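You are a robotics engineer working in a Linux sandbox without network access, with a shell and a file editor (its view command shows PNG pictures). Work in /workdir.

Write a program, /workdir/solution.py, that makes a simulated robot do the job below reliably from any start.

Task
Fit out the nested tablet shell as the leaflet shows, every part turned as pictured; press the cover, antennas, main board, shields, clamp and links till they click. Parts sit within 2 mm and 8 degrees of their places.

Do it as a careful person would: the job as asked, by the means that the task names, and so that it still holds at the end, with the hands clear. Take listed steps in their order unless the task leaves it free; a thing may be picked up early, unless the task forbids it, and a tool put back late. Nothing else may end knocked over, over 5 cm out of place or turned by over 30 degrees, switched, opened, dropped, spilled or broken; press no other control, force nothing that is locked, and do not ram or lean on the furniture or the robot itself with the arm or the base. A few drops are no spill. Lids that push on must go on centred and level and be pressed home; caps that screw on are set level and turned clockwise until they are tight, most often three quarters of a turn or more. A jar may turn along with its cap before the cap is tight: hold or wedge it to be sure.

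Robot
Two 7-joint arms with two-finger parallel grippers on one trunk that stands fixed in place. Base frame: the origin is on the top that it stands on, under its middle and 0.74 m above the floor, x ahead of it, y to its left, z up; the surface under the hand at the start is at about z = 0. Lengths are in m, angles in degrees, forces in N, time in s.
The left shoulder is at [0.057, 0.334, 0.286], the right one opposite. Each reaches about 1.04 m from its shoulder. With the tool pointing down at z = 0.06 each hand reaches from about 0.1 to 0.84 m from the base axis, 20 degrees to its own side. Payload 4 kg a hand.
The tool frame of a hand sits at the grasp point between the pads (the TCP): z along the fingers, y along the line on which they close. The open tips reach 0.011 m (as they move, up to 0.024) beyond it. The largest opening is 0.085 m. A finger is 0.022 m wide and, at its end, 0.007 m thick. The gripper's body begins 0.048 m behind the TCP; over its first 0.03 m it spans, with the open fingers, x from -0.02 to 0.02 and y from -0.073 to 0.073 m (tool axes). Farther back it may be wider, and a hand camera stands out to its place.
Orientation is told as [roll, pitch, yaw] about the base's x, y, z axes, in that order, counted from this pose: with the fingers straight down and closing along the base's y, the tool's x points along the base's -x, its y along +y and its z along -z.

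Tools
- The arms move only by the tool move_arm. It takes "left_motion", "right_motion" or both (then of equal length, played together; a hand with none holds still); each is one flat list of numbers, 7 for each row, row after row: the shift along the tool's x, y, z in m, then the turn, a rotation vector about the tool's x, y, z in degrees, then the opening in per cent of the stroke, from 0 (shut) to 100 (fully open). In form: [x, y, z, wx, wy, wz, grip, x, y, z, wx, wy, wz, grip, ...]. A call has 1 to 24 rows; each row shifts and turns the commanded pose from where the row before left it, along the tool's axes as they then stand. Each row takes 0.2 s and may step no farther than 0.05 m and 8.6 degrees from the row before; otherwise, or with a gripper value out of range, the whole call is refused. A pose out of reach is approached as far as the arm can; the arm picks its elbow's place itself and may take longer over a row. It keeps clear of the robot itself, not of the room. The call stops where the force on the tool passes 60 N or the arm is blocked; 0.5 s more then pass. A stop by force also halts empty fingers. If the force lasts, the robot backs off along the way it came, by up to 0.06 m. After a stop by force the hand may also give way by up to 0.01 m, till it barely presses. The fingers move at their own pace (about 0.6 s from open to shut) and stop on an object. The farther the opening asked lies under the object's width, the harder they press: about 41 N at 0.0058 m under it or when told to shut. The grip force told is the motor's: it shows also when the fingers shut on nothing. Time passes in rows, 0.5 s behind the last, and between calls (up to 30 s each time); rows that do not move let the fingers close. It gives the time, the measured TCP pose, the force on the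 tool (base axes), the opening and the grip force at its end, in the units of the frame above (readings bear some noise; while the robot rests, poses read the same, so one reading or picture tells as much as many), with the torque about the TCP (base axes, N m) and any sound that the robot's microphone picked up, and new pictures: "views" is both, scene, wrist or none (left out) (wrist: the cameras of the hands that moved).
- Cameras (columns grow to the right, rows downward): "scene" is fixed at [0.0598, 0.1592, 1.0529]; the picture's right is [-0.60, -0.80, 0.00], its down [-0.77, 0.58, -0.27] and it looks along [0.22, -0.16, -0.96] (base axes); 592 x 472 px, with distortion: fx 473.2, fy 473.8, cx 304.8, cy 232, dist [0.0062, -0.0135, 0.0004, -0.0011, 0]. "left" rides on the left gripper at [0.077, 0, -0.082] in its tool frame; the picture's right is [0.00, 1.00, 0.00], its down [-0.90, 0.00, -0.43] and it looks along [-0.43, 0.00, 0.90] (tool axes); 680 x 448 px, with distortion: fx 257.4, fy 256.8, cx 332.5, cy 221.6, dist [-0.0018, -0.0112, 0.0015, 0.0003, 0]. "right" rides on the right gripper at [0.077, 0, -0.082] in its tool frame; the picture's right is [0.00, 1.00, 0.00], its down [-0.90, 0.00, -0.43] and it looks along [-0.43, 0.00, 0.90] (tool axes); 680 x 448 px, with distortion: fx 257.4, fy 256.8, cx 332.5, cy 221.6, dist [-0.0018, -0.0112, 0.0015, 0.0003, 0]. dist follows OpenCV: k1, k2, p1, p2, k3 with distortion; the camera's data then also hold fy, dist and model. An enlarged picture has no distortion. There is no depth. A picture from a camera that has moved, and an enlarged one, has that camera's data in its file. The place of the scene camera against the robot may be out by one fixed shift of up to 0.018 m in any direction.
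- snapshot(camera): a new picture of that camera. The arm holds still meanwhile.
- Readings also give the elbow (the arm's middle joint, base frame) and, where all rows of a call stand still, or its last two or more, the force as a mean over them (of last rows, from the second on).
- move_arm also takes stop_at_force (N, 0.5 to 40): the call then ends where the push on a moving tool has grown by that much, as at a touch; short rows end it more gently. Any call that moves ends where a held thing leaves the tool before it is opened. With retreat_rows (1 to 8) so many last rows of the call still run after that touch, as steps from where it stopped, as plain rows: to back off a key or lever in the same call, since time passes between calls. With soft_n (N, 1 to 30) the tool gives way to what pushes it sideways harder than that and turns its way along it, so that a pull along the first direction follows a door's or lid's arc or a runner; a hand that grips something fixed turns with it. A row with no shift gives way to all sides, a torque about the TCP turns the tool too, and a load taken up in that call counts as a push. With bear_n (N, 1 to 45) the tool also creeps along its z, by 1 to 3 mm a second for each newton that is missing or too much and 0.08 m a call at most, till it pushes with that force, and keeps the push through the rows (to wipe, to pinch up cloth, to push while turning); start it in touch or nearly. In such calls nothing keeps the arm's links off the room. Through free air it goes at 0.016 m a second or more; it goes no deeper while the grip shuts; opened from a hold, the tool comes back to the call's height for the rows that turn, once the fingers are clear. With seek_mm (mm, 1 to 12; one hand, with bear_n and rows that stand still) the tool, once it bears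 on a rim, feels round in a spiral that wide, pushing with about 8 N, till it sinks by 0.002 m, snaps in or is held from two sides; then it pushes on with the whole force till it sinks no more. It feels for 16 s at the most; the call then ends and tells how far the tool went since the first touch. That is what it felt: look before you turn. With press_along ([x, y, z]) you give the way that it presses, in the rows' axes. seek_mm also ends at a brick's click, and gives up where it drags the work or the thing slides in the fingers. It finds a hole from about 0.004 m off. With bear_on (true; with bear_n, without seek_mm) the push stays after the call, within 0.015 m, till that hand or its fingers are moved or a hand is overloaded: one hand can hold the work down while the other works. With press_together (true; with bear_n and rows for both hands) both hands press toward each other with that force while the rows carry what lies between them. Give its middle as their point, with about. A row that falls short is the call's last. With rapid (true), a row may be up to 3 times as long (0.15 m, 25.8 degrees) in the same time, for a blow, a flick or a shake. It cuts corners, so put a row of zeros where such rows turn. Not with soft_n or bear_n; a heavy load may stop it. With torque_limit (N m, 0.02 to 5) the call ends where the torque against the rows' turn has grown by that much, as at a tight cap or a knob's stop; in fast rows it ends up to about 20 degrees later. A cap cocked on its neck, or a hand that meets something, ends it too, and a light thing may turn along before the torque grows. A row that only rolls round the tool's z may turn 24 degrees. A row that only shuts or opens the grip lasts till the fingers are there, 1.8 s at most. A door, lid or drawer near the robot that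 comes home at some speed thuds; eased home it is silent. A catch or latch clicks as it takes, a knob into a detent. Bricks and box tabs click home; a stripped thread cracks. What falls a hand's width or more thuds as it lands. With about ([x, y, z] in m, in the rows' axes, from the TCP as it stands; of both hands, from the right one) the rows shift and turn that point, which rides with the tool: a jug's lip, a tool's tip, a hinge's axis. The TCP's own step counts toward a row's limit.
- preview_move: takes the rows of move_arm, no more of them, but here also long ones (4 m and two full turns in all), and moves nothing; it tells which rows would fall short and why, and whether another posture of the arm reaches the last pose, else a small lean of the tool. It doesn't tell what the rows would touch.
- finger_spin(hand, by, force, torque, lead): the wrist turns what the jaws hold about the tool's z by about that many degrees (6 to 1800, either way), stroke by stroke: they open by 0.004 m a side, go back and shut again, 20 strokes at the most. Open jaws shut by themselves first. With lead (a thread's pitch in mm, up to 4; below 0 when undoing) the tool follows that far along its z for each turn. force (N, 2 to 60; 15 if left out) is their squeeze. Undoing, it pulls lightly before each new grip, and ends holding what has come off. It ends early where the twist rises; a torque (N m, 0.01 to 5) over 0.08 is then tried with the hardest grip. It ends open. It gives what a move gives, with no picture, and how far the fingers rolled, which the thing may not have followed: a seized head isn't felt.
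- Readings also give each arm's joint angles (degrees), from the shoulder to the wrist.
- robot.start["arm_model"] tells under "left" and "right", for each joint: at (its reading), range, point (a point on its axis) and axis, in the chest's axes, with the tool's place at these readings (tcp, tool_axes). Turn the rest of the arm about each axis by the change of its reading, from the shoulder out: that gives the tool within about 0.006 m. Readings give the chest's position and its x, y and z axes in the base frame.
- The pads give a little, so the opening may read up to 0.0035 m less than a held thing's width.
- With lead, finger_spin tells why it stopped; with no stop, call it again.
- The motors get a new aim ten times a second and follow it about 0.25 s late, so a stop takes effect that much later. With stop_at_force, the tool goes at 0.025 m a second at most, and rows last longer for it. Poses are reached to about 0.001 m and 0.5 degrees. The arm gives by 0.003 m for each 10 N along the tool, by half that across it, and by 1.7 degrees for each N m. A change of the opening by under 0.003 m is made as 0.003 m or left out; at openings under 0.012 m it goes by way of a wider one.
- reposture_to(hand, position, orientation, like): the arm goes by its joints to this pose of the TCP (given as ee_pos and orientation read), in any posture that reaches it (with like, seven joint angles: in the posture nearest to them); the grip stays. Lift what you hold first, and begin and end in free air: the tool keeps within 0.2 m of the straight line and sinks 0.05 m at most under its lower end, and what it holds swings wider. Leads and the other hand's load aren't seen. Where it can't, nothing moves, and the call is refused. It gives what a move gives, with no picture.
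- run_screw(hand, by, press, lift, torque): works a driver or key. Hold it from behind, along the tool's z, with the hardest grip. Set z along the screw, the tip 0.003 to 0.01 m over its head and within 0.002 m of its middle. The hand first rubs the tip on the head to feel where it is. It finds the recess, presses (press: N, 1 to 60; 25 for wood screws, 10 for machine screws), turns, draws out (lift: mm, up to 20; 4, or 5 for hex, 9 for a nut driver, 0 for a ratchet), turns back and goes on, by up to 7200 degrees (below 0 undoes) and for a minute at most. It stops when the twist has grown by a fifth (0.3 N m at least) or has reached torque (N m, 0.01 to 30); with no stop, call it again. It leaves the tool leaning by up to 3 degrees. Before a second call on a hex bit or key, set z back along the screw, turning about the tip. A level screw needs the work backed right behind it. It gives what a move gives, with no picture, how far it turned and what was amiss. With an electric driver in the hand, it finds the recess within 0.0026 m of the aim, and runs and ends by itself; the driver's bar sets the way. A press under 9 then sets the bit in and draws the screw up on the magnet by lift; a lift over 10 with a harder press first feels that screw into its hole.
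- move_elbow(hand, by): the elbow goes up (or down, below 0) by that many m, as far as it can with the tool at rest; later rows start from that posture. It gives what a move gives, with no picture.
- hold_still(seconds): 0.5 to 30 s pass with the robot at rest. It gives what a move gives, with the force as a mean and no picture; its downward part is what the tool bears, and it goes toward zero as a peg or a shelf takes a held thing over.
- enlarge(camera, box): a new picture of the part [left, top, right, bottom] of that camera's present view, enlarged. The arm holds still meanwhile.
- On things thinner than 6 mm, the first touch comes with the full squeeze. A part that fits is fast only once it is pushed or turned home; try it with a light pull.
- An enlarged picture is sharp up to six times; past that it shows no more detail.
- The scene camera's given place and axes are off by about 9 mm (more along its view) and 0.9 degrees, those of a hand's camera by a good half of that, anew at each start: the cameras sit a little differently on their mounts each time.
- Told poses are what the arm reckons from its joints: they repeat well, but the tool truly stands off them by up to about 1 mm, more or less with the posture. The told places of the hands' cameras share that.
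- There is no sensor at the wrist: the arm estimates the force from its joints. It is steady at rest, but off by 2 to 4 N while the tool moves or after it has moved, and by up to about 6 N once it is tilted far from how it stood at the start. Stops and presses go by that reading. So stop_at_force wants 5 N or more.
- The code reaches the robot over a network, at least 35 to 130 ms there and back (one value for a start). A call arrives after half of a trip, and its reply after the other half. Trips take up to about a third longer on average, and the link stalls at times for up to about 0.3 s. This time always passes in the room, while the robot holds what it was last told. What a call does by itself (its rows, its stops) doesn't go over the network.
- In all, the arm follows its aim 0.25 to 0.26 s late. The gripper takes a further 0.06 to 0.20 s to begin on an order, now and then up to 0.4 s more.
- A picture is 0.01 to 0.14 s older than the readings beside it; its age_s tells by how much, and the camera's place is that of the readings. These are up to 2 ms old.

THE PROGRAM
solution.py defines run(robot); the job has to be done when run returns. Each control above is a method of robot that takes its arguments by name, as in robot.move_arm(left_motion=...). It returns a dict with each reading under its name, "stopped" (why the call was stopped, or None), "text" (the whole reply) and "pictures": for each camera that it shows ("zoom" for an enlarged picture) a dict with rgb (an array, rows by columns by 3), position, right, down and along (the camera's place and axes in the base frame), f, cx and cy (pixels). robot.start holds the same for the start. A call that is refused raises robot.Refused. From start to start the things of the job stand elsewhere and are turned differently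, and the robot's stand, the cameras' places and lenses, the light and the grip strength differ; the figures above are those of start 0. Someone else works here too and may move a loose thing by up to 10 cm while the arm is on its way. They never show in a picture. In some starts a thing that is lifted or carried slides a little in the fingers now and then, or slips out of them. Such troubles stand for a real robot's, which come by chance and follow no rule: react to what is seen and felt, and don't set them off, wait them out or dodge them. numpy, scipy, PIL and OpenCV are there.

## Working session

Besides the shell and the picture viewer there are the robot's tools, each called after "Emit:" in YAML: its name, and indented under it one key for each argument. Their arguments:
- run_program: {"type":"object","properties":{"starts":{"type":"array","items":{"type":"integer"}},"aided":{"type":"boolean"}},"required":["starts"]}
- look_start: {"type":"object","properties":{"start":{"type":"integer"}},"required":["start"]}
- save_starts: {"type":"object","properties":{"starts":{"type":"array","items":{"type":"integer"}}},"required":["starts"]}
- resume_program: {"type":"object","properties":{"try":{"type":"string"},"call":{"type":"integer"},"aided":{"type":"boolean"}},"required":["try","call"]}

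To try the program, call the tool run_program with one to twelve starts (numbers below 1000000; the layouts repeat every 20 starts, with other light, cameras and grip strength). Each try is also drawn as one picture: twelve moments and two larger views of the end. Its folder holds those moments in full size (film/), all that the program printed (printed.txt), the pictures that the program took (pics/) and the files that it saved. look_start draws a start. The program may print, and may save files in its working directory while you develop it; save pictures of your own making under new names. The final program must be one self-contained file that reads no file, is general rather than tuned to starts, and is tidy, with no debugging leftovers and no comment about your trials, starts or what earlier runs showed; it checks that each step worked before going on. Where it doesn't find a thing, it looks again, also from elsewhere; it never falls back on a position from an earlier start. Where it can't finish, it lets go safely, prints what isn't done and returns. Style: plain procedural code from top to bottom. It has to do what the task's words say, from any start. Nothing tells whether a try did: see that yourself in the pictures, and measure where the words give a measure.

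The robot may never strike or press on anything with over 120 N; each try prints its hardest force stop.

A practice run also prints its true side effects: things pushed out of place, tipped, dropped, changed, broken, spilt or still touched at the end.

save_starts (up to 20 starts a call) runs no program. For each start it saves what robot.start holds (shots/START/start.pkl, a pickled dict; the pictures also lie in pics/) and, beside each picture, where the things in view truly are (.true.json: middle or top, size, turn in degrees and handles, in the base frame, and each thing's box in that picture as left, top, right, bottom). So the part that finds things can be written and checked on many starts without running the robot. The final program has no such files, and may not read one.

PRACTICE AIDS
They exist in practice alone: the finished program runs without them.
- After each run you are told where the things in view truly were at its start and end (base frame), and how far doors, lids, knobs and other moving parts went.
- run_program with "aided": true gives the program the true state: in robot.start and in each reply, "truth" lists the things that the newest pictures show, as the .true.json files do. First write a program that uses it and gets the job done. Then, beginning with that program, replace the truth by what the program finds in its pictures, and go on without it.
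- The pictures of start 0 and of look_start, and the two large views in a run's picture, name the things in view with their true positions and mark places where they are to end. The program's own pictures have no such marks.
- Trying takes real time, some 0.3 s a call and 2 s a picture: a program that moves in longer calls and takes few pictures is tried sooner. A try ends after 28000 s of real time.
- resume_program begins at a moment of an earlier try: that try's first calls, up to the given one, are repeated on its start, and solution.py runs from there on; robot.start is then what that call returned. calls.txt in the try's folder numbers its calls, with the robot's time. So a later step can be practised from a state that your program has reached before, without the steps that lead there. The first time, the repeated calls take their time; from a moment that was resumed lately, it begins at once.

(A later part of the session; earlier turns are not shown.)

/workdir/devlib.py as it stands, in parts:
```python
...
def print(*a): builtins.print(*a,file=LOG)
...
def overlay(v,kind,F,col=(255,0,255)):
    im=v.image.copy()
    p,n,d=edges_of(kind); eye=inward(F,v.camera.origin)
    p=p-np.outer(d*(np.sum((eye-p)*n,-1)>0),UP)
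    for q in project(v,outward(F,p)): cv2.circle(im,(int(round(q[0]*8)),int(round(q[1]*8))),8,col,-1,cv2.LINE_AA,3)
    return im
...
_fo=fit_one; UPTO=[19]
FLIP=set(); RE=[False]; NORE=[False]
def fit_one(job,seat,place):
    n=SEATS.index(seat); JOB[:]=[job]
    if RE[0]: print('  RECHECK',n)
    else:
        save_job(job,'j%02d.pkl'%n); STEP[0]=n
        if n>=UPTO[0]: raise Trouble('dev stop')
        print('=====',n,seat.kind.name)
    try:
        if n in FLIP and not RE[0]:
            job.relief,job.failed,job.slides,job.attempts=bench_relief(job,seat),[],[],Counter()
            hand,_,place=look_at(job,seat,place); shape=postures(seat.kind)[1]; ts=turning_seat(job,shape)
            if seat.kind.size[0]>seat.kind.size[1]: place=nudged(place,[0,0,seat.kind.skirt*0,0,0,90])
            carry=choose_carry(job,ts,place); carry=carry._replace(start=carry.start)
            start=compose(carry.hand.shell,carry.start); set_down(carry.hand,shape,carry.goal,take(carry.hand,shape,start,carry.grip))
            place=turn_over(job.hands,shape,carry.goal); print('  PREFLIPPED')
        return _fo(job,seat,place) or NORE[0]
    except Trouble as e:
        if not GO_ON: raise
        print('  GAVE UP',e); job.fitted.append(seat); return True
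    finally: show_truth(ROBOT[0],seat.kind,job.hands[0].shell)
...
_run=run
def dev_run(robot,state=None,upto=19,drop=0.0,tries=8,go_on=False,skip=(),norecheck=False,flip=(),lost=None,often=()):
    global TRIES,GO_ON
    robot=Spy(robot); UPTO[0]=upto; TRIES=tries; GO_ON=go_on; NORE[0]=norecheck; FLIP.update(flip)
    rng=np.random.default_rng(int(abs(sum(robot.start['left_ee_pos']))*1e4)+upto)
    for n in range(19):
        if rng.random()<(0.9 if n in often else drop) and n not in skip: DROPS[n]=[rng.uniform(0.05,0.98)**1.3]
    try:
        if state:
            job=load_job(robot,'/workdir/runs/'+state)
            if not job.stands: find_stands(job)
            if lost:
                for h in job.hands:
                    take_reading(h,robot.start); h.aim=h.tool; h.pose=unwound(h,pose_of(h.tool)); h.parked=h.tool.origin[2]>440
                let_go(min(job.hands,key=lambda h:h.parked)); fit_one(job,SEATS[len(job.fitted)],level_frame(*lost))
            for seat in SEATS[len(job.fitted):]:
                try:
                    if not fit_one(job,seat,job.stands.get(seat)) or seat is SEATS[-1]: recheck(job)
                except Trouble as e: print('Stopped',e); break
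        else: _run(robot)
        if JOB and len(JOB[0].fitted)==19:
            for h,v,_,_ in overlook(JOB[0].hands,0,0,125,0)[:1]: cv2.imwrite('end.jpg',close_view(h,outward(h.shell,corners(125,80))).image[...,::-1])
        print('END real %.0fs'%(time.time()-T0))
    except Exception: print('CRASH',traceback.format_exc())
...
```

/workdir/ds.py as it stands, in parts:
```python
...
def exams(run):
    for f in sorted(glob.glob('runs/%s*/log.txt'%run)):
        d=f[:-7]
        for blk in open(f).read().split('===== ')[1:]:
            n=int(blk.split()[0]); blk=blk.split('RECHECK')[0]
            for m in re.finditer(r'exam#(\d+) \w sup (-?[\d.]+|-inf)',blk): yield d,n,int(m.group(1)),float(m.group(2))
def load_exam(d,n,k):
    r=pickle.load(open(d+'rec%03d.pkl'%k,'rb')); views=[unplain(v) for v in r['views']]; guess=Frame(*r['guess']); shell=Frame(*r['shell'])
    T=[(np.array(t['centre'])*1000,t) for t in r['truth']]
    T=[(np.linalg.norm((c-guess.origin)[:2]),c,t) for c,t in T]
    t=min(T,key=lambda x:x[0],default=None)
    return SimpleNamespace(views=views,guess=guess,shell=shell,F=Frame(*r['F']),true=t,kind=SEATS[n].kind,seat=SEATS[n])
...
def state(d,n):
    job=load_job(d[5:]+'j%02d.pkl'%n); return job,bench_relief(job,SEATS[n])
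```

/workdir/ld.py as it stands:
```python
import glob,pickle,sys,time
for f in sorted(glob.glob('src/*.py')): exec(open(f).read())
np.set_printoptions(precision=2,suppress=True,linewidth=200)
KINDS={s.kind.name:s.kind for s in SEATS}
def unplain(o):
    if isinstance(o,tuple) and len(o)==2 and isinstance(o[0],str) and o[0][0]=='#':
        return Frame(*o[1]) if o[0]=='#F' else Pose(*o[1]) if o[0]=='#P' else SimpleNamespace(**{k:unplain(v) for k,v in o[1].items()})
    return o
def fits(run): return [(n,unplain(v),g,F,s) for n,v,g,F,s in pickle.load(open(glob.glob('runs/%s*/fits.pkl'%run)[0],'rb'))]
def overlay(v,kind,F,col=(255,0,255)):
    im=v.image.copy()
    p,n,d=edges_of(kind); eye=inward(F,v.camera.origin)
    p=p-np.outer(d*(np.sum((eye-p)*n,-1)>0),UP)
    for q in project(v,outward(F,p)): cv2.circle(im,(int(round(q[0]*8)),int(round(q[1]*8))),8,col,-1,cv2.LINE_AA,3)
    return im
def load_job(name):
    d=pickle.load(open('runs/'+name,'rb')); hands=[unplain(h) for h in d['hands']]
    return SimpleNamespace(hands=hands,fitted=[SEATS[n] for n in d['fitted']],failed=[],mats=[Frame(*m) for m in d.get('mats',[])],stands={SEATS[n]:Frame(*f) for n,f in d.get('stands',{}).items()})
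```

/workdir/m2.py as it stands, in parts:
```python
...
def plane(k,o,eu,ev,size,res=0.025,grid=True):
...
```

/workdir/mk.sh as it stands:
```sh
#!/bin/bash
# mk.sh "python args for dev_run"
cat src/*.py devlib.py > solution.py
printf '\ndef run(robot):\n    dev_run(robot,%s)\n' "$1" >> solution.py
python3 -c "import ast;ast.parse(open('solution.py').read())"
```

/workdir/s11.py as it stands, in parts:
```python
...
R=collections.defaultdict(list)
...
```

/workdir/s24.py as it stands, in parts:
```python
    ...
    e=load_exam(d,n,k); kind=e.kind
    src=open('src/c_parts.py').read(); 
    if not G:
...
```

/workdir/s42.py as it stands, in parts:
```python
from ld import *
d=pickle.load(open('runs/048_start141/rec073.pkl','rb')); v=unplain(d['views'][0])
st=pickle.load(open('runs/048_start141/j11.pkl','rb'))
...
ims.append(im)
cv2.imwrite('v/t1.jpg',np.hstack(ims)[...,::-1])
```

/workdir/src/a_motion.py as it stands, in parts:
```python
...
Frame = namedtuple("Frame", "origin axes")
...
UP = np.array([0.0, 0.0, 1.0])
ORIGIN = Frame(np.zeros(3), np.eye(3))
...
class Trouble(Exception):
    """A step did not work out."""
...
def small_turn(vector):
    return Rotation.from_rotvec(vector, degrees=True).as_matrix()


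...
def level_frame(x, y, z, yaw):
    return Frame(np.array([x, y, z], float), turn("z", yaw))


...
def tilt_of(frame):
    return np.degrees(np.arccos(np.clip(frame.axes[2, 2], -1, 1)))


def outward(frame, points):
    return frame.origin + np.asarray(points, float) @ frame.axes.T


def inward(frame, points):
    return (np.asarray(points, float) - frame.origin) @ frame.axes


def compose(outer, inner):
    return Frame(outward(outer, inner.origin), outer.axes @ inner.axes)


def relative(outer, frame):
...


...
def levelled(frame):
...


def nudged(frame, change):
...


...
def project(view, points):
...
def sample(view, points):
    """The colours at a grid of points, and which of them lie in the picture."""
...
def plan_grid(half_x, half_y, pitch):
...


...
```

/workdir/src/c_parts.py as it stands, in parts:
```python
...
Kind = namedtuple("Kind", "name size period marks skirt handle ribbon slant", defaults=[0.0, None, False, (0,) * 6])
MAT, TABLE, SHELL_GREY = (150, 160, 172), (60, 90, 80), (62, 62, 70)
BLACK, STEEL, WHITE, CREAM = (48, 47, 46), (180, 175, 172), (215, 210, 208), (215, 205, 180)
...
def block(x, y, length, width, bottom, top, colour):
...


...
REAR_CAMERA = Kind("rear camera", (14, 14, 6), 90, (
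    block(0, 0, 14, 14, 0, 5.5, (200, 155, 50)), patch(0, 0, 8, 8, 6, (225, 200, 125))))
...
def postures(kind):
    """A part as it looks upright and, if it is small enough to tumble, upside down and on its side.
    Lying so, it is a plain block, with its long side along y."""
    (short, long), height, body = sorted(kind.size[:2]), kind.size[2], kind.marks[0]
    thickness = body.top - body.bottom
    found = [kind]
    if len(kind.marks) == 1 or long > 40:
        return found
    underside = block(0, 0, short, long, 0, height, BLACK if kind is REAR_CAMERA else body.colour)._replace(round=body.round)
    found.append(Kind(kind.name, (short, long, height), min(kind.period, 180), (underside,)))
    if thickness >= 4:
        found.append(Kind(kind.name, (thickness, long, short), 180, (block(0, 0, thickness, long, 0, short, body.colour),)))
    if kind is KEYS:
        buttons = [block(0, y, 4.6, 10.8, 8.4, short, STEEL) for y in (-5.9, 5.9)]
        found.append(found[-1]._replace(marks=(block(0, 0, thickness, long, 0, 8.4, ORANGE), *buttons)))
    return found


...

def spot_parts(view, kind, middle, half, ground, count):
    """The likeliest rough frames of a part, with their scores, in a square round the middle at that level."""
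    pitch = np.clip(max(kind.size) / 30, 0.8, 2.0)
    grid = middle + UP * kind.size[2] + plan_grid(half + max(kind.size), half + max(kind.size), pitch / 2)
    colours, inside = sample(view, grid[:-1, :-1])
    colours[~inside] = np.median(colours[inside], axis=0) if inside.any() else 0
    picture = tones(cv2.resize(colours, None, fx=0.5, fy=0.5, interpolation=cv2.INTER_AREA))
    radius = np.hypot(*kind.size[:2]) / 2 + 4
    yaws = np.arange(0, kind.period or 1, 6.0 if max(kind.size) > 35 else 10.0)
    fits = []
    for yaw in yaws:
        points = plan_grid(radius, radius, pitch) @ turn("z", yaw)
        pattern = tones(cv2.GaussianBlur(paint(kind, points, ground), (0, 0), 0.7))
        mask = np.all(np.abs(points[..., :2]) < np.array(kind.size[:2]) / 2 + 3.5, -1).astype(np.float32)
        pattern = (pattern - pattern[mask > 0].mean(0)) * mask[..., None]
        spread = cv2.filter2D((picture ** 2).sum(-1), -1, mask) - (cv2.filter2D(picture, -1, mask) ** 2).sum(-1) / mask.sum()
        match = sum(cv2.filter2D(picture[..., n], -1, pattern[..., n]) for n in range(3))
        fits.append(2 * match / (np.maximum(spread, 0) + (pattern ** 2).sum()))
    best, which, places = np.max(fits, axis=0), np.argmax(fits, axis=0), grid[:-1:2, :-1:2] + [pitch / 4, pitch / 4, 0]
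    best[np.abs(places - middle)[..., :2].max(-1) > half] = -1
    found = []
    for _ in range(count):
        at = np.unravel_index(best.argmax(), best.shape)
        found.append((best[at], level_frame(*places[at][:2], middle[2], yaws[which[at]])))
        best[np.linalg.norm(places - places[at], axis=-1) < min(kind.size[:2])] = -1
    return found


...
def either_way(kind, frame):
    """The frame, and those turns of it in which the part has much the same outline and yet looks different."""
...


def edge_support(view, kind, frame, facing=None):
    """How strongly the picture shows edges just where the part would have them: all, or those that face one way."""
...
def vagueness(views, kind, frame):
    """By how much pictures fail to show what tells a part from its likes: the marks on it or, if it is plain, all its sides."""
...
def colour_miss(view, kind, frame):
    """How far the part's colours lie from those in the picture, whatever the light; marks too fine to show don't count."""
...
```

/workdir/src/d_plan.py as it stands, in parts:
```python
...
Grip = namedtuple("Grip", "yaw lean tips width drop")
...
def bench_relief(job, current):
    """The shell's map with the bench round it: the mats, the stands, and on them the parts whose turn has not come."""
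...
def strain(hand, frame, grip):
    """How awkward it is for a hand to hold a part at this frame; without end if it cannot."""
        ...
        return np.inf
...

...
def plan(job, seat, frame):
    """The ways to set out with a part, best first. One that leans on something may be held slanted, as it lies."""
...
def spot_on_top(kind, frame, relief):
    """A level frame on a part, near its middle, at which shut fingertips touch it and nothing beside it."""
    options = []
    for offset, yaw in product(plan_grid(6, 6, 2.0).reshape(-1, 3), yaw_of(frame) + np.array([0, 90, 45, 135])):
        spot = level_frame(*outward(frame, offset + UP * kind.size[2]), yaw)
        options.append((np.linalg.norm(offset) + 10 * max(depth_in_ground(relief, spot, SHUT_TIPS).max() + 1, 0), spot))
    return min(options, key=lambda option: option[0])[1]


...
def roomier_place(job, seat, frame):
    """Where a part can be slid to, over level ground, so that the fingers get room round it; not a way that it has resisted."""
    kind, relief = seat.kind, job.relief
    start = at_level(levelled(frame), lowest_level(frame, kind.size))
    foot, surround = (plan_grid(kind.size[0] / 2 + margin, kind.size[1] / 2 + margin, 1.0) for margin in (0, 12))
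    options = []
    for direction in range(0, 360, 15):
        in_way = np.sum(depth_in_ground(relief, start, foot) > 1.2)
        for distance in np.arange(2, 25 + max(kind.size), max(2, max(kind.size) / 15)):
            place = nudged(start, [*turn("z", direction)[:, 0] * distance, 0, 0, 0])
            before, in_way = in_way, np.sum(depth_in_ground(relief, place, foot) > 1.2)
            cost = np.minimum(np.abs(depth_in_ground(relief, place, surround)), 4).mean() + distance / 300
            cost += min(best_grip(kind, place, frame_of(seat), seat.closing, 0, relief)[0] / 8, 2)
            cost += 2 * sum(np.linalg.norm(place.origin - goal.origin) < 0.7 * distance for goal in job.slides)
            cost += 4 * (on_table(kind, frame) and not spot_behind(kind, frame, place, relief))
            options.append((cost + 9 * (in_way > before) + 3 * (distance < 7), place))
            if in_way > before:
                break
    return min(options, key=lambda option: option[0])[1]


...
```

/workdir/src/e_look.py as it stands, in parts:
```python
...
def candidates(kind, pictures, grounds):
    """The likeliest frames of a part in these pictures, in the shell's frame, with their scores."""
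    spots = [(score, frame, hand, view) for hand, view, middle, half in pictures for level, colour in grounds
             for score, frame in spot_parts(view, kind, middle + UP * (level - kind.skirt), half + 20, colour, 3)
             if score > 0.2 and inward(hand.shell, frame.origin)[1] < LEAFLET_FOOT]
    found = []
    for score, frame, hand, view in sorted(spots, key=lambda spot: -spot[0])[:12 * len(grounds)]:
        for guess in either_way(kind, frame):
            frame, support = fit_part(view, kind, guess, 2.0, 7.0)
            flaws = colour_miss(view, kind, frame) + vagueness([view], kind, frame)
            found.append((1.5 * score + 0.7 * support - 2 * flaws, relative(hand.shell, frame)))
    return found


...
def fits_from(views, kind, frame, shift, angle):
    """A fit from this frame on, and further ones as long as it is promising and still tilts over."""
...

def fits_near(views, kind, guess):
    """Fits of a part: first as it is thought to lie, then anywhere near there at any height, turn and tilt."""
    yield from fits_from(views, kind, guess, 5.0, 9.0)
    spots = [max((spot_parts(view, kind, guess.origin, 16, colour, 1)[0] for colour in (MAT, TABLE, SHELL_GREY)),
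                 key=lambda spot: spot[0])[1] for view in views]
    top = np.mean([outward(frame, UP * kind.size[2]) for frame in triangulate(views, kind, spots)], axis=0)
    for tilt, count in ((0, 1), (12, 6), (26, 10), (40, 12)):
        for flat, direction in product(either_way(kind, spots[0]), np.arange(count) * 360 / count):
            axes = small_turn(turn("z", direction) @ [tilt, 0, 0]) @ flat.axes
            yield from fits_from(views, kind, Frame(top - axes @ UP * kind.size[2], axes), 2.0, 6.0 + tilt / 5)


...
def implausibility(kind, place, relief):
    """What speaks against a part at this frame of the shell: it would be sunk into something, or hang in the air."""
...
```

```bash
cd /workdir && python3 - <<'E'
p='src/c_parts.py'; s=open(p).read()
old=s[s.index('def spot_parts('):s.index('    colours, inside = sample(view, grid[:-1, :-1])')]
s=s.replace(old,'''def spot_parts(view, kind, middle, half, ground, count):
    """The likeliest rough frames of a part, with their scores, in a square round the middle frame and in its plane."""
    pitch = np.clip(max(kind.size) / 30, 0.8, 2.0)
    grid = plan_grid(half + max(kind.size), half + max(kind.size), pitch / 2)[:-1, :-1]
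''')
s=s.replace("    colours, inside = sample(view, grid[:-1, :-1])\n","    colours, inside = sample(view, outward(middle, grid + UP * kind.size[2]))\n")
s=s.replace("grid[:-1:2, :-1:2] + [pitch / 4, pitch / 4, 0]\n    best[np.abs(places - middle)[..., :2].max(-1) > half] = -1","grid[::2, ::2] + [pitch / 4, pitch / 4, 0]\n    best[np.abs(places).max(-1) > half] = -1")
s=s.replace("level_frame(*places[at][:2], middle[2], yaws[which[at]])","compose(middle, level_frame(*places[at], yaws[which[at]]))")
open(p,'w').write(s)
p='src/e_look.py'; s=open(p).read()
s=s.replace("for score, frame in spot_parts(view, kind, middle + UP * (level - kind.skirt), half + 20, colour, 3)","for score, frame in spot_parts(view, kind, level_frame(*middle + UP * (level - kind.skirt), 0), half + 20, colour, 3)")
old=s[s.index('def fits_near('):s.index('    top = np.mean([outward(frame, UP * kind.size[2]) for frame in triangulate')]
s=s.replace(old,'''def plane_of_print(views, kind, guess):
    """The frame near a guess, at any height and tilt, in whose top two pictures show the same print."""
    def texture(view, points):
        grey = np.log(sample(view, points)[0].mean(-1) + 20)
        return cv2.GaussianBlur(grey, (0, 0), 1.5) - cv2.GaussianBlur(grey, (0, 0), 8)

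    def in_cells(values):
        return cv2.resize(values, (9, 9), interpolation=cv2.INTER_AREA).reshape(81, -1)

    grid = plan_grid(0.35 * kind.size[0], 0.35 * kind.size[1], 0.25) + UP * kind.size[2]
    eye, heights = inward(guess, views[0].camera.origin), np.arange(-30, 30.1, 0.4)
    rays = (grid - eye) / (grid - eye)[..., 2:]
    first, others = texture(views[0], outward(guess, grid)), (texture(views[1], outward(guess, grid + h * rays)) for h in heights)
    match = np.hstack([in_cells(first * other) / (in_cells(first ** 2 + other ** 2) + 1e-4) for other in others])
    planes = np.array([*product(np.arange(-0.8, 0.81, 0.04), np.arange(-0.8, 0.81, 0.04), np.arange(-12, 12.1, 0.6))])
    cells = in_cells(grid / [1, 1, kind.size[2]])
    best = planes[sum(np.interp(planes @ cell, heights, row) for cell, row in zip(cells, match)).argmax()]
    points = in_cells(grid + (grid / [1, 1, kind.size[2]] @ best)[..., None] * rays)
    normal = np.linalg.svd(points - points.mean(0))[2][2]
    axes = Rotation.align_vectors([normal * np.sign(normal[2])], [UP])[0].as_matrix()
    return compose(guess, Frame(points.mean(0) - axes @ UP * kind.size[2], axes))


def fits_near(views, kind, guess):
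    """Fits of a part: first as it is thought to lie, then anywhere near there at any height, turn and tilt."""
    def spot(view, middle):
        return max((spot_parts(view, kind, middle, 16, colour, 1)[0] for colour in (MAT, TABLE, SHELL_GREY)),
                   key=lambda found: found[0])[1]

    yield from fits_from(views, kind, guess, 5.0, 9.0)
    if max(kind.size) > 50:
        for frame in either_way(kind, spot(views[0], plane_of_print(views, kind, levelled(guess)))):
            yield from fits_from(views, kind, frame, 4.0, 7.0)
    spots = [spot(view, level_frame(*guess.origin, 0)) for view in views]
''')
open(p,'w').write(s)
E
cat > s46.py <<'E'
from ds import *
cv2.setNumThreads(1)
for d,n,k in [('runs/048_start146/',15,98),('runs/048_start146/',16,106),('runs/048_start150/',15,81),('runs/048_start155/',15,85),('runs/048_start155/',15,88),('runs/048_start155/',15,91),('runs/048_start155/',15,94),('runs/048_start143/',11,73),('runs/048_start143/',11,75),('runs/048_start143/',11,78)]:
    e=load_exam(d,n,k); kind,views,guess=e.kind,e.views,e.guess; t=time.time()
    P=plane_of_print(views,kind,levelled(guess))
    print(d,k,'tilt %.1f'%tilt_of(P),e.true[2]['tilt'],inward(P,e.true[1]),'%.1fs'%(time.time()-t),[round(s,2) for (s,F),_ in zip(fits_near(views,kind,guess),range(6))])
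E
python3 s46.py
```

```text
runs/048_start146/ 98 tilt 18.7 20 [-1.96 -0.96  1.34] 0.6s [np.float64(0.47), np.float64(0.46), np.float64(0.82), np.float64(0.82), np.float64(-0.12), np.float64(0.09)]
runs/048_start146/ 106 tilt 17.7 20 [-0.44 -0.1   1.51] 0.6s [np.float64(0.45), np.float64(0.48), np.float64(0.83), np.float64(0.83), np.float64(-0.12), np.float64(0.09)]
runs/048_start150/ 81 tilt 20.9 19 [ 0.99 -1.6   2.21] 0.6s [np.float64(0.55), np.float64(0.55), np.float64(0.91), np.float64(0.92), np.float64(0.09), np.float64(-0.22)]
runs/048_start155/ 85 tilt 19.8 20 [-0.4  -0.49  2.05] 0.6s [np.float64(0.46), np.float64(0.51), np.float64(0.49), np.float64(0.82), np.float64(0.83), np.float64(-0.05)]
runs/048_start155/ 88 tilt 19.8 20 [-1.06 -0.67  2.11] 0.6s [np.float64(0.39), np.float64(0.73), np.float64(-0.12), np.float64(0.41), np.float64(-0.3), np.float64(0.31)]
runs/048_start155/ 91 tilt 20.5 20 [-0.66  0.75  2.44] 0.7s [np.float64(0.53), np.float64(0.52), np.float64(0.81), np.float64(-0.04), np.float64(0.43), np.float64(0.46)]
runs/048_start155/ 94 tilt 19.5 20 [-0.04 -1.03  1.18] 0.6s [np.float64(0.31), np.float64(0.69), np.float64(-0.07), np.float64(0.32), np.float64(-0.29), np.float64(0.23)]
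runs/048_start143/ 73 tilt 27.0 28 [-1.49  2.27  3.86] 0.7s [np.float64(0.37), np.float64(0.9), np.float64(0.91), np.float64(0.21), np.float64(0.36), np.float64(0.07)]
runs/048_start143/ 75 tilt 21.5 27 [-0.69  1.39  2.77] 0.7s [np.float64(0.48), np.float64(0.48), np.float64(0.48), np.float64(0.73), np.float64(0.9), np.float64(0.33)]
runs/048_start143/ 78 tilt 14.4 13 [ 9.8  -7.56  1.77] 0.7s [np.float64(0.02), np.float64(0.93), np.float64(0.93), np.float64(0.41), np.float64(0.45), np.float64(0.86)]
```

```bash
cd /workdir && python3 - <<'E'
p='src/e_look.py'; s=open(p).read()
old=s[s.index('def plane_of_print('):s.index('def fits_near(')]
s=s.replace(old,'''def plane_of_print(views, kind, guess):
    """The frame near a guess, at any height and tilt, on whose top two pictures show the same print."""
    def print_in(view, points):
        grey = np.log(sample(view, outward(top, points))[0].mean(-1) + 20)
        return cv2.GaussianBlur(grey, (0, 0), 1.5) - cv2.GaussianBlur(grey, (0, 0), 8)

    def by_cell(values):
        return cv2.resize(values, (9, 9), interpolation=cv2.INTER_AREA).reshape(81, -1)

    top = levelled(nudged(guess, [0, 0, kind.size[2], 0, 0, 0]))
    grid, eye = plan_grid(0.35 * kind.size[0], 0.35 * kind.size[1], 0.25), inward(top, views[0].camera.origin)
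    rays, heights = (eye - grid) / eye[2], np.arange(-30, 30.1, 0.4)
    first, others = print_in(views[0], grid), (print_in(views[1], grid + height * rays) for height in heights)
    likeness = np.hstack([by_cell(first * other) / (by_cell(first ** 2 + other ** 2) + 1e-4) for other in others])
    tilts, levels = plan_grid(40, 40, 2.0).reshape(-1, 3), np.arange(-12, 12.1, 0.6)
    normals = small_turn(tilts)[..., 2]
    scores = sum(np.interp((np.outer(levels, normals[:, 2]) - normals @ point) / (normals @ ray), heights, row)
                 for point, ray, row in zip(by_cell(grid), by_cell(rays), likeness))
    level, tilt = np.unravel_index(scores.argmax(), scores.shape)
    return nudged(nudged(top, [0, 0, levels[level], *tilts[tilt]]), [0, 0, -kind.size[2], 0, 0, 0])


''')
s=s.replace("plane_of_print(views, kind, levelled(guess))","plane_of_print(views, kind, guess)")
open(p,'w').write(s)
E
python3 s46.py | sed 's/np.float64//g'; (python3 s45.py flip 0/2 > v/b0.txt & python3 s45.py flip 1/2 > v/b1.txt; wait; cat v/b0.txt v/b1.txt)
```

```text
runs/048_start146/ 98 tilt 18.1 20 [-0.83 -1.02  1.41] 0.6s [(0.47), (0.46), (0.82), (0.82), (-0.13), (0.09)]
runs/048_start146/ 106 tilt 18.0 20 [-0.52 -0.27  1.56] 0.6s [(0.45), (0.48), (0.83), (0.83), (-0.19), (0.09)]
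runs/048_start150/ 81 tilt 20.0 19 [ 0.31 -1.25  2.38] 0.6s [(0.55), (0.55), (0.91), (0.09), (-0.22), (-0.18)]
runs/048_start155/ 85 tilt 20.0 20 [-0.4  -0.65  2.11] 0.6s [(0.46), (0.51), (0.49), (0.83), (0.83), (-0.05)]
runs/048_start155/ 88 tilt 20.0 20 [-1.06 -0.83  2.17] 0.5s [(0.39), (0.73), (-0.13), (0.41), (-0.3), (0.31)]
runs/048_start155/ 91 tilt 20.0 20 [-1.71  0.62  2.5 ] 0.6s [(0.53), (0.52), (0.8), (-0.04), (0.43), (0.46)]
runs/048_start155/ 94 tilt 18.0 20 [-0.04 -1.12  1.21] 0.5s [(0.31), (0.48), (-0.16), (0.32), (-0.29), (0.23)]
runs/048_start143/ 73 tilt 26.0 28 [-1.69  0.61  3.94] 0.6s [(0.37), (0.79), (0.91), (0.2), (0.36), (0.07)]
runs/048_start143/ 75 tilt 22.0 27 [-1.89  1.48  2.6 ] 0.7s [(0.48), (0.48), (0.48), (0.74), (0.91), (0.33)]
runs/048_start143/ 78 tilt 16.1 13 [ 9.2  -7.11  1.68] 0.6s [(0.02), (0.91), (0.93), (0.3), (0.45), (0.86)]
048_start140 6 volume keys 40 true 180.0  -> posture 0 tilt 0 err 0.8 BAD 0s
048_start141 6 volume keys 29 true 90.0 NONE -> NONE BAD 13s
048_start143 2 speaker 15 true 180.0 NONE -> NONE BAD 11s
048_start148 2 speaker 19 true 180.0 NONE -> NONE BAD 12s
048_start155 12 large shield 67 true 180.0 NONE -> posture 1 tilt 0 err 0.8 OK 19s
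11 cases 4 bad 94s
048_start140 13 small shield 87 true 180.0 NONE -> posture 1 tilt 0 err 1.0 OK 8s
048_start143 12 large shield 90 true 180.0 NONE -> posture 1 tilt 0 err 0.7 OK 17s
10 cases 0 bad 85s
```

```bash
cd /workdir && cat > s47.py <<'E'
from ds import *
cv2.setNumThreads(1)
ims=[]
for d,n,k,num in [('runs/048_start141/',6,29,3),('runs/048_start143/',2,15,1),('runs/048_start148/',2,19,1),('runs/048_start140/',14,101,2)]:
    e=load_exam(d,n,k); shape=postures(e.kind)[num]; job,relief=state(d,n)
    r=sorted(fits_near(e.views,shape,e.guess),key=lambda t:-t[0]+2*vagueness(e.views,shape,t[1]))[:2]
    for s,F in r: print(d,k,'sup %.2f vague %.2f col %.2f impl %.2f tilt %.0f'%(s,vagueness(e.views,shape,F),min(colour_miss(v,shape,F) for v in e.views),implausibility(shape,relative(e.shell,F),relief),tilt_of(F)),inward(F,e.true[1]),np.round([[edge_support(v,shape,F,f) for f in ((1,0),(-1,0),(0,1),(0,-1))] for v in e.views],2).tolist())
    F=r[0][1]; row=[]
    for v in e.views:
        im=overlay(v,shape,F); c=project(v,outward(F,UP*5)).astype(int); im=cv2.copyMakeBorder(im,200,200,200,200,0)[c[1]+50:c[1]+350,c[0]+30:c[0]+370]; row.append(im)
    ims.append(np.hstack(row))
cv2.imwrite('v/t1.jpg',np.vstack([np.hstack(ims[:2]),np.hstack(ims[2:])])[...,::-1])
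E
python3 s47.py
```

```text
runs/048_start141/ 29 sup 0.64 vague 0.00 col 0.37 impl 0.00 tilt 8 [-0.41  0.64  5.37] [[0.45, 0.68, 0.84, 0.65], [0.69, 0.69, 0.48, 0.64]]
runs/048_start141/ 29 sup 0.64 vague 0.00 col 0.37 impl 0.00 tilt 8 [-0.41  0.71  5.3 ] [[0.46, 0.68, 0.84, 0.63], [0.69, 0.69, 0.48, 0.63]]
runs/048_start143/ 15 sup 0.93 vague 0.01 col 0.04 impl 0.38 tilt 6 [ 0.02 -0.19  5.62] [[0.85, 0.82, 0.87, 0.8], [0.84, 0.86, 0.37, 0.8]]
runs/048_start143/ 15 sup 0.93 vague 0.01 col 0.04 impl 0.38 tilt 6 [ 0.02 -0.18  5.62] [[0.85, 0.82, 0.87, 0.8], [0.84, 0.86, 0.37, 0.8]]
runs/048_start148/ 19 sup 0.75 vague 0.20 col 0.02 impl 0.00 tilt 9 [0.33 0.83 1.82] [[0.33, 0.8, 0.38, 0.77], [0.47, 0.68, 0.69, 0.72]]
runs/048_start148/ 19 sup 0.74 vague 0.29 col 0.02 impl 0.00 tilt 8 [0.19 0.9  1.71] [[0.32, 0.85, 0.44, 0.71], [0.29, 0.74, 0.73, 0.59]]
runs/048_start140/ 101 sup 0.76 vague 0.10 col 0.13 impl 0.00 tilt 13 [0.51 0.71 4.62] [[0.89, 0.45, 0.93, 0.94], [0.79, 0.56, 0.81, 0.71]]
runs/048_start140/ 101 sup 0.81 vague 0.16 col 0.14 impl 0.00 tilt 2 [-1.2  -0.29  5.89] [[0.41, 0.91, 0.93, 0.93], [0.47, 0.86, 0.85, 0.86]]
```

View /workdir/v/t1.jpg

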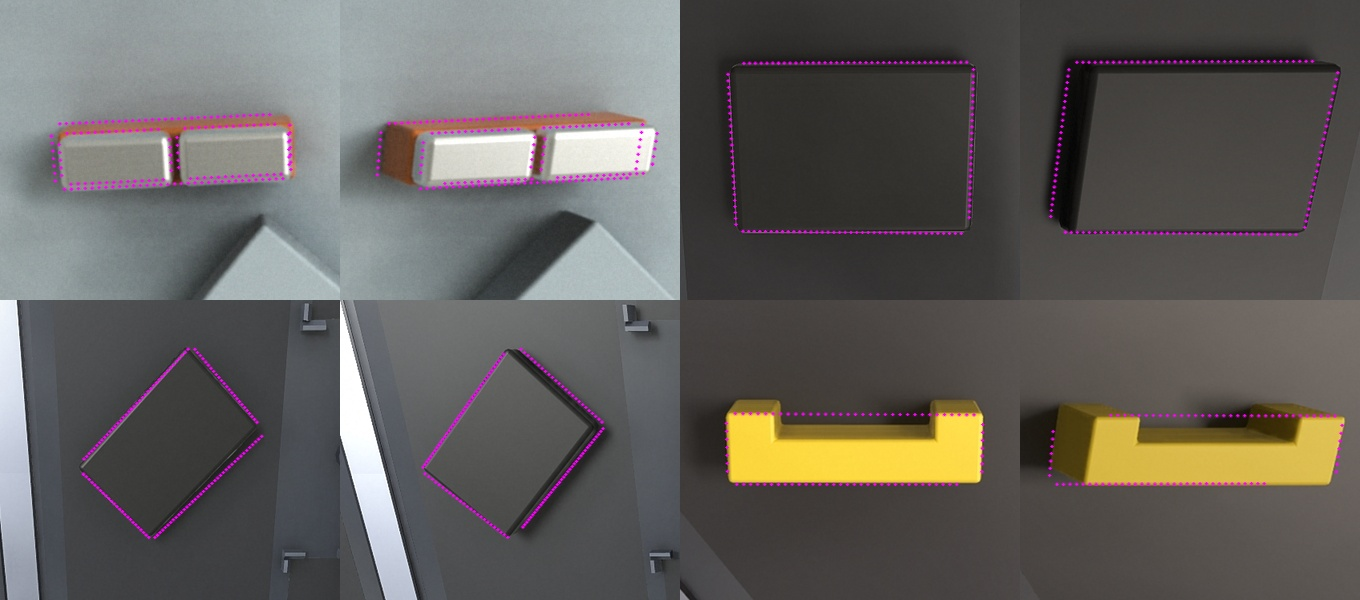

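```bash
cd /workdir && cp src/c_parts.py /tmp/c_parts.py && python3 - <<'E'
p='src/c_parts.py'; s=open(p).read()
old=s[s.index('    underside = block(0, 0, short, long, 0, height, BLACK'):s.index('    if thickness >= 4:')]
s=s.replace(old,'''    levels = (height - body.top, height - body.bottom) if thickness >= 4 else (0, height)
    underside = block(0, 0, short, long, *levels, BLACK if kind is REAR_CAMERA else body.colour)._replace(round=body.round)
    found.append(Kind(kind.name, (short, long, height), min(kind.period, 180), (underside,)))
''')
open(p,'w').write(s)
E
python3 s47.py | cut -c1-110; (python3 s45.py flip 0/2 > v/b0.txt & python3 s45.py flip 1/2 > v/b1.txt; wait; cat v/b0.txt v/b1.txt)
```

```text
runs/048_start141/ 29 sup 0.64 vague 0.00 col 0.37 impl 0.00 tilt 8 [-0.41  0.64  5.37] [[0.45, 0.68, 0.84, 0.
runs/048_start141/ 29 sup 0.64 vague 0.00 col 0.37 impl 0.00 tilt 8 [-0.41  0.71  5.3 ] [[0.46, 0.68, 0.84, 0.
runs/048_start143/ 15 sup 1.00 vague 0.00 col 0.04 impl 0.00 tilt 1 [-0.19  0.13  3.28] [[0.85, 0.79, 0.86, 0.
runs/048_start143/ 15 sup 0.99 vague 0.00 col 0.04 impl 0.00 tilt 1 [-0.2   0.13  3.28] [[0.85, 0.79, 0.86, 0.
runs/048_start148/ 19 sup 0.90 vague 0.00 col 0.02 impl 0.00 tilt 0 [0.87 1.48 2.95] [[0.72, 0.59, 0.75, 0.64]
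runs/048_start148/ 19 sup 0.38 vague 0.54 col 0.03 impl 0.62 tilt 41 [ -1.16  17.5  -18.25] [[0.86, 0.05, 0.62
runs/048_start140/ 101 sup 0.76 vague 0.10 col 0.13 impl 0.00 tilt 13 [0.51 0.71 4.62] [[0.89, 0.45, 0.93, 0.9
runs/048_start140/ 101 sup 0.81 vague 0.16 col 0.14 impl 0.00 tilt 2 [-1.2  -0.29  5.89] [[0.41, 0.91, 0.93, 0
048_start140 6 volume keys 40 true 180.0  -> posture 0 tilt 0 err 0.8 BAD 0s
048_start141 6 volume keys 29 true 90.0 NONE -> NONE BAD 14s
048_start143 2 speaker 15 true 180.0 NONE -> posture 1 tilt 0 err 0.2 OK 5s
048_start148 2 speaker 19 true 180.0 NONE -> posture 1 tilt 0 err 1.7 OK 6s
048_start155 12 large shield 67 true 180.0 NONE -> posture 1 tilt 0 err 0.8 OK 17s
11 cases 2 bad 72s
048_start140 13 small shield 87 true 180.0 NONE -> posture 1 tilt 0 err 1.0 OK 9s
048_start143 12 large shield 90 true 180.0 NONE -> posture 1 tilt 0 err 0.7 OK 19s
10 cases 0 bad 88s
```

```bash
cd /workdir && python3 - <<'E'
p='src/d_plan.py'; s=open(p).read()
s=s.replace('''            cost += 2 * sum(np.linalg.norm(place.origin - goal.origin) < 0.7 * distance for goal in job.slides)
''','''            cost += min(2, *(strain(hand, place, grip) for hand in job.hands for grip in grips))
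            cost += 2 * sum(np.linalg.norm(place.origin - goal.origin) < 0.7 * distance for goal in job.slides)
''')
s=s.replace('''    options = []
    for direction in range(0, 360, 15):
''','''    grips, options = [Grip(seat.closing + flip, 0, ORIGIN.origin, 20.0, 0.0) for flip in (0, 180)], []
    for direction in range(0, 360, 15):
''')
open(p,'w').write(s)
p='devlib.py'; s=open(p).read()
s=s.replace("        if n>=UPTO[0]: raise Trouble('dev stop')\n","        if n>=UPTO[0]: raise Trouble('dev stop')\n        if ONLY and n not in ONLY: return True\n")
s=s.replace("FLIP=set();","ONLY=set(); FLIP=set();").replace("often=()):","often=(),only=(),twice=()):").replace("FLIP.update(flip)","FLIP.update(flip); ONLY.update(only)")
s=s.replace("DROPS[n]=[rng.uniform(0.05,0.98)**1.3]","DROPS[n]=list(rng.uniform(0.05,0.98,1+(n in twice))**1.3)")
s=s.replace("job.relief,job.failed,job.slides,job.attempts=bench_relief(job,seat),[],[],Counter()","job.relief,job.failed,job.slides,job.attempts,job.heading=bench_relief(job,seat),[],[],Counter(),None")
s=s.replace("if seat.kind.size[0]>seat.kind.size[1]: place=nudged(place,[0,0,seat.kind.skirt*0,0,0,90])","if seat.kind.size[0]>seat.kind.size[1]: place=nudged(place,[0,0,0,0,0,90])")
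open(p,'w').write(s)
E
cat > s48.py <<'E'
from ds import *
for d,n,k in [('runs/048_start141/',11,57),('runs/048_start141/',11,58),('runs/048_start143/',11,73),('runs/048_start143/',11,78),('runs/048_start143/',11,81),('runs/048_start152/',11,None),('runs/048_start157/',11,None)]:
    job,relief=state(d,n); job.relief=relief; job.slides=[]
    if k is None: k=[kk for dd,nn,kk,s in exams(d[5:-1]) if nn==11][1]
    e=load_exam(d,n,k); P=relative(e.shell,e.F); t=time.time()
    o=plan(job,e.seat,P); R=roomier_place(job,e.seat,P)
    print(d,k,P.origin,'tilt %.0f'%tilt_of(P),'plan',[(round(c.cost,1),c.grip.lean,c.grip.tips) for c in o[:1]],'->',R.origin,[(round(c.cost,1),c.grip.lean,c.grip.tips) for c in plan(job,e.seat,R)[:1]],'%.0fs'%(time.time()-t))
E
python3 s48.py | sed 's/np.float64//g'
```

```text
runs/048_start141/ 57 [-163.59   25.43  -13.5 ] tilt 0 plan [] -> [-169.13   85.84  -13.5 ] [((6.8), 0, array([0. , 6.5, 0.3]))] 4s
runs/048_start141/ 58 [-169.02  -13.    -13.5 ] tilt 0 plan [] -> [-180.08   28.62  -13.5 ] [((6.2), 0, array([0. , 0. , 0.3]))] 4s
runs/048_start143/ 73 [-143.36  -11.23   -1.9 ] tilt 28 plan [] -> [-173.72   92.    -13.73] [((6.6), 0, array([0.  , 3.  , 0.53]))] 6s
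runs/048_start143/ 78 [-153.15   35.53   -7.71] tilt 13 plan [] -> [-155.4   113.76  -13.32] [((5.4), 0, array([0.  , 0.  , 0.12]))] 6s
runs/048_start143/ 81 [-162.02  142.91  -13.5 ] tilt 0 plan [] -> [-176.13  114.94  -13.5 ] [((5.9), 0, array([0. , 0. , 0.3]))] 6s
runs/048_start152/ 61 [-157.44   18.17   -7.75] tilt 12 plan [] -> [-161.29   -1.05  -13.51] [] 6s
runs/048_start157/ 56 [-161.02   40.2   -10.53] tilt 6 plan [] -> [-156.26   59.22  -13.44] [] 5s
```

```bash
cd /workdir && sed -i 's/for distance in np.arange(2, 25 + max(kind.size), max(2, max(kind.size) \/ 15)):/for distance in np.arange(2, 20 + 2 * max(kind.size), max(2, max(kind.size) \/ 12)):/' src/d_plan.py && sed -i "s/'%.0fs'%(time.time()-t))/'%.0fs'%(time.time()-t),job.mats[0].origin[:2],round(yaw_of(job.mats[0])))/" s48.py && python3 s48.py | sed 's/np.float64//g'
```

```text
runs/048_start141/ 57 [-163.59   25.43  -13.5 ] tilt 0 plan [] -> [-169.13   85.84  -13.5 ] [((6.8), 0, array([0. , 6.5, 0.3]))] 3s [-338.    6.] -173
runs/048_start141/ 58 [-169.02  -13.    -13.5 ] tilt 0 plan [] -> [-180.84   31.46  -13.5 ] [((6.2), 0, array([0. , 0. , 0.3]))] 4s [-338.    6.] -173
runs/048_start143/ 73 [-143.36  -11.23   -1.9 ] tilt 28 plan [] -> [-172.89   89.18  -13.73] [((6.8), 0, array([0.  , 6.  , 0.53]))] 6s [-326.  -62.] -18
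runs/048_start143/ 78 [-153.15   35.53   -7.71] tilt 13 plan [] -> [-155.31  110.83  -13.32] [((5.4), 0, array([0.  , 0.  , 0.12]))] 6s [-326.  -62.] -18
runs/048_start143/ 81 [-162.02  142.91  -13.5 ] tilt 0 plan [] -> [-176.13  114.94  -13.5 ] [((5.9), 0, array([0. , 0. , 0.3]))] 6s [-326.  -62.] -18
runs/048_start152/ 61 [-157.44   18.17   -7.75] tilt 12 plan [] -> [-162.16   -5.36  -13.51] [] 5s [-316.    0.] -5
runs/048_start157/ 56 [-161.02   40.2   -10.53] tilt 6 plan [] -> [-158.8   -93.78  -13.44] [((11.7), -10, array([-0.  , -9.  ,  2.29]))] 4s [-304.   30.] -1
```

```bash
cd /workdir; ./mk.sh "None,19,tries=30" && cp -r src bak_src_051
```

```text
(no output)
```

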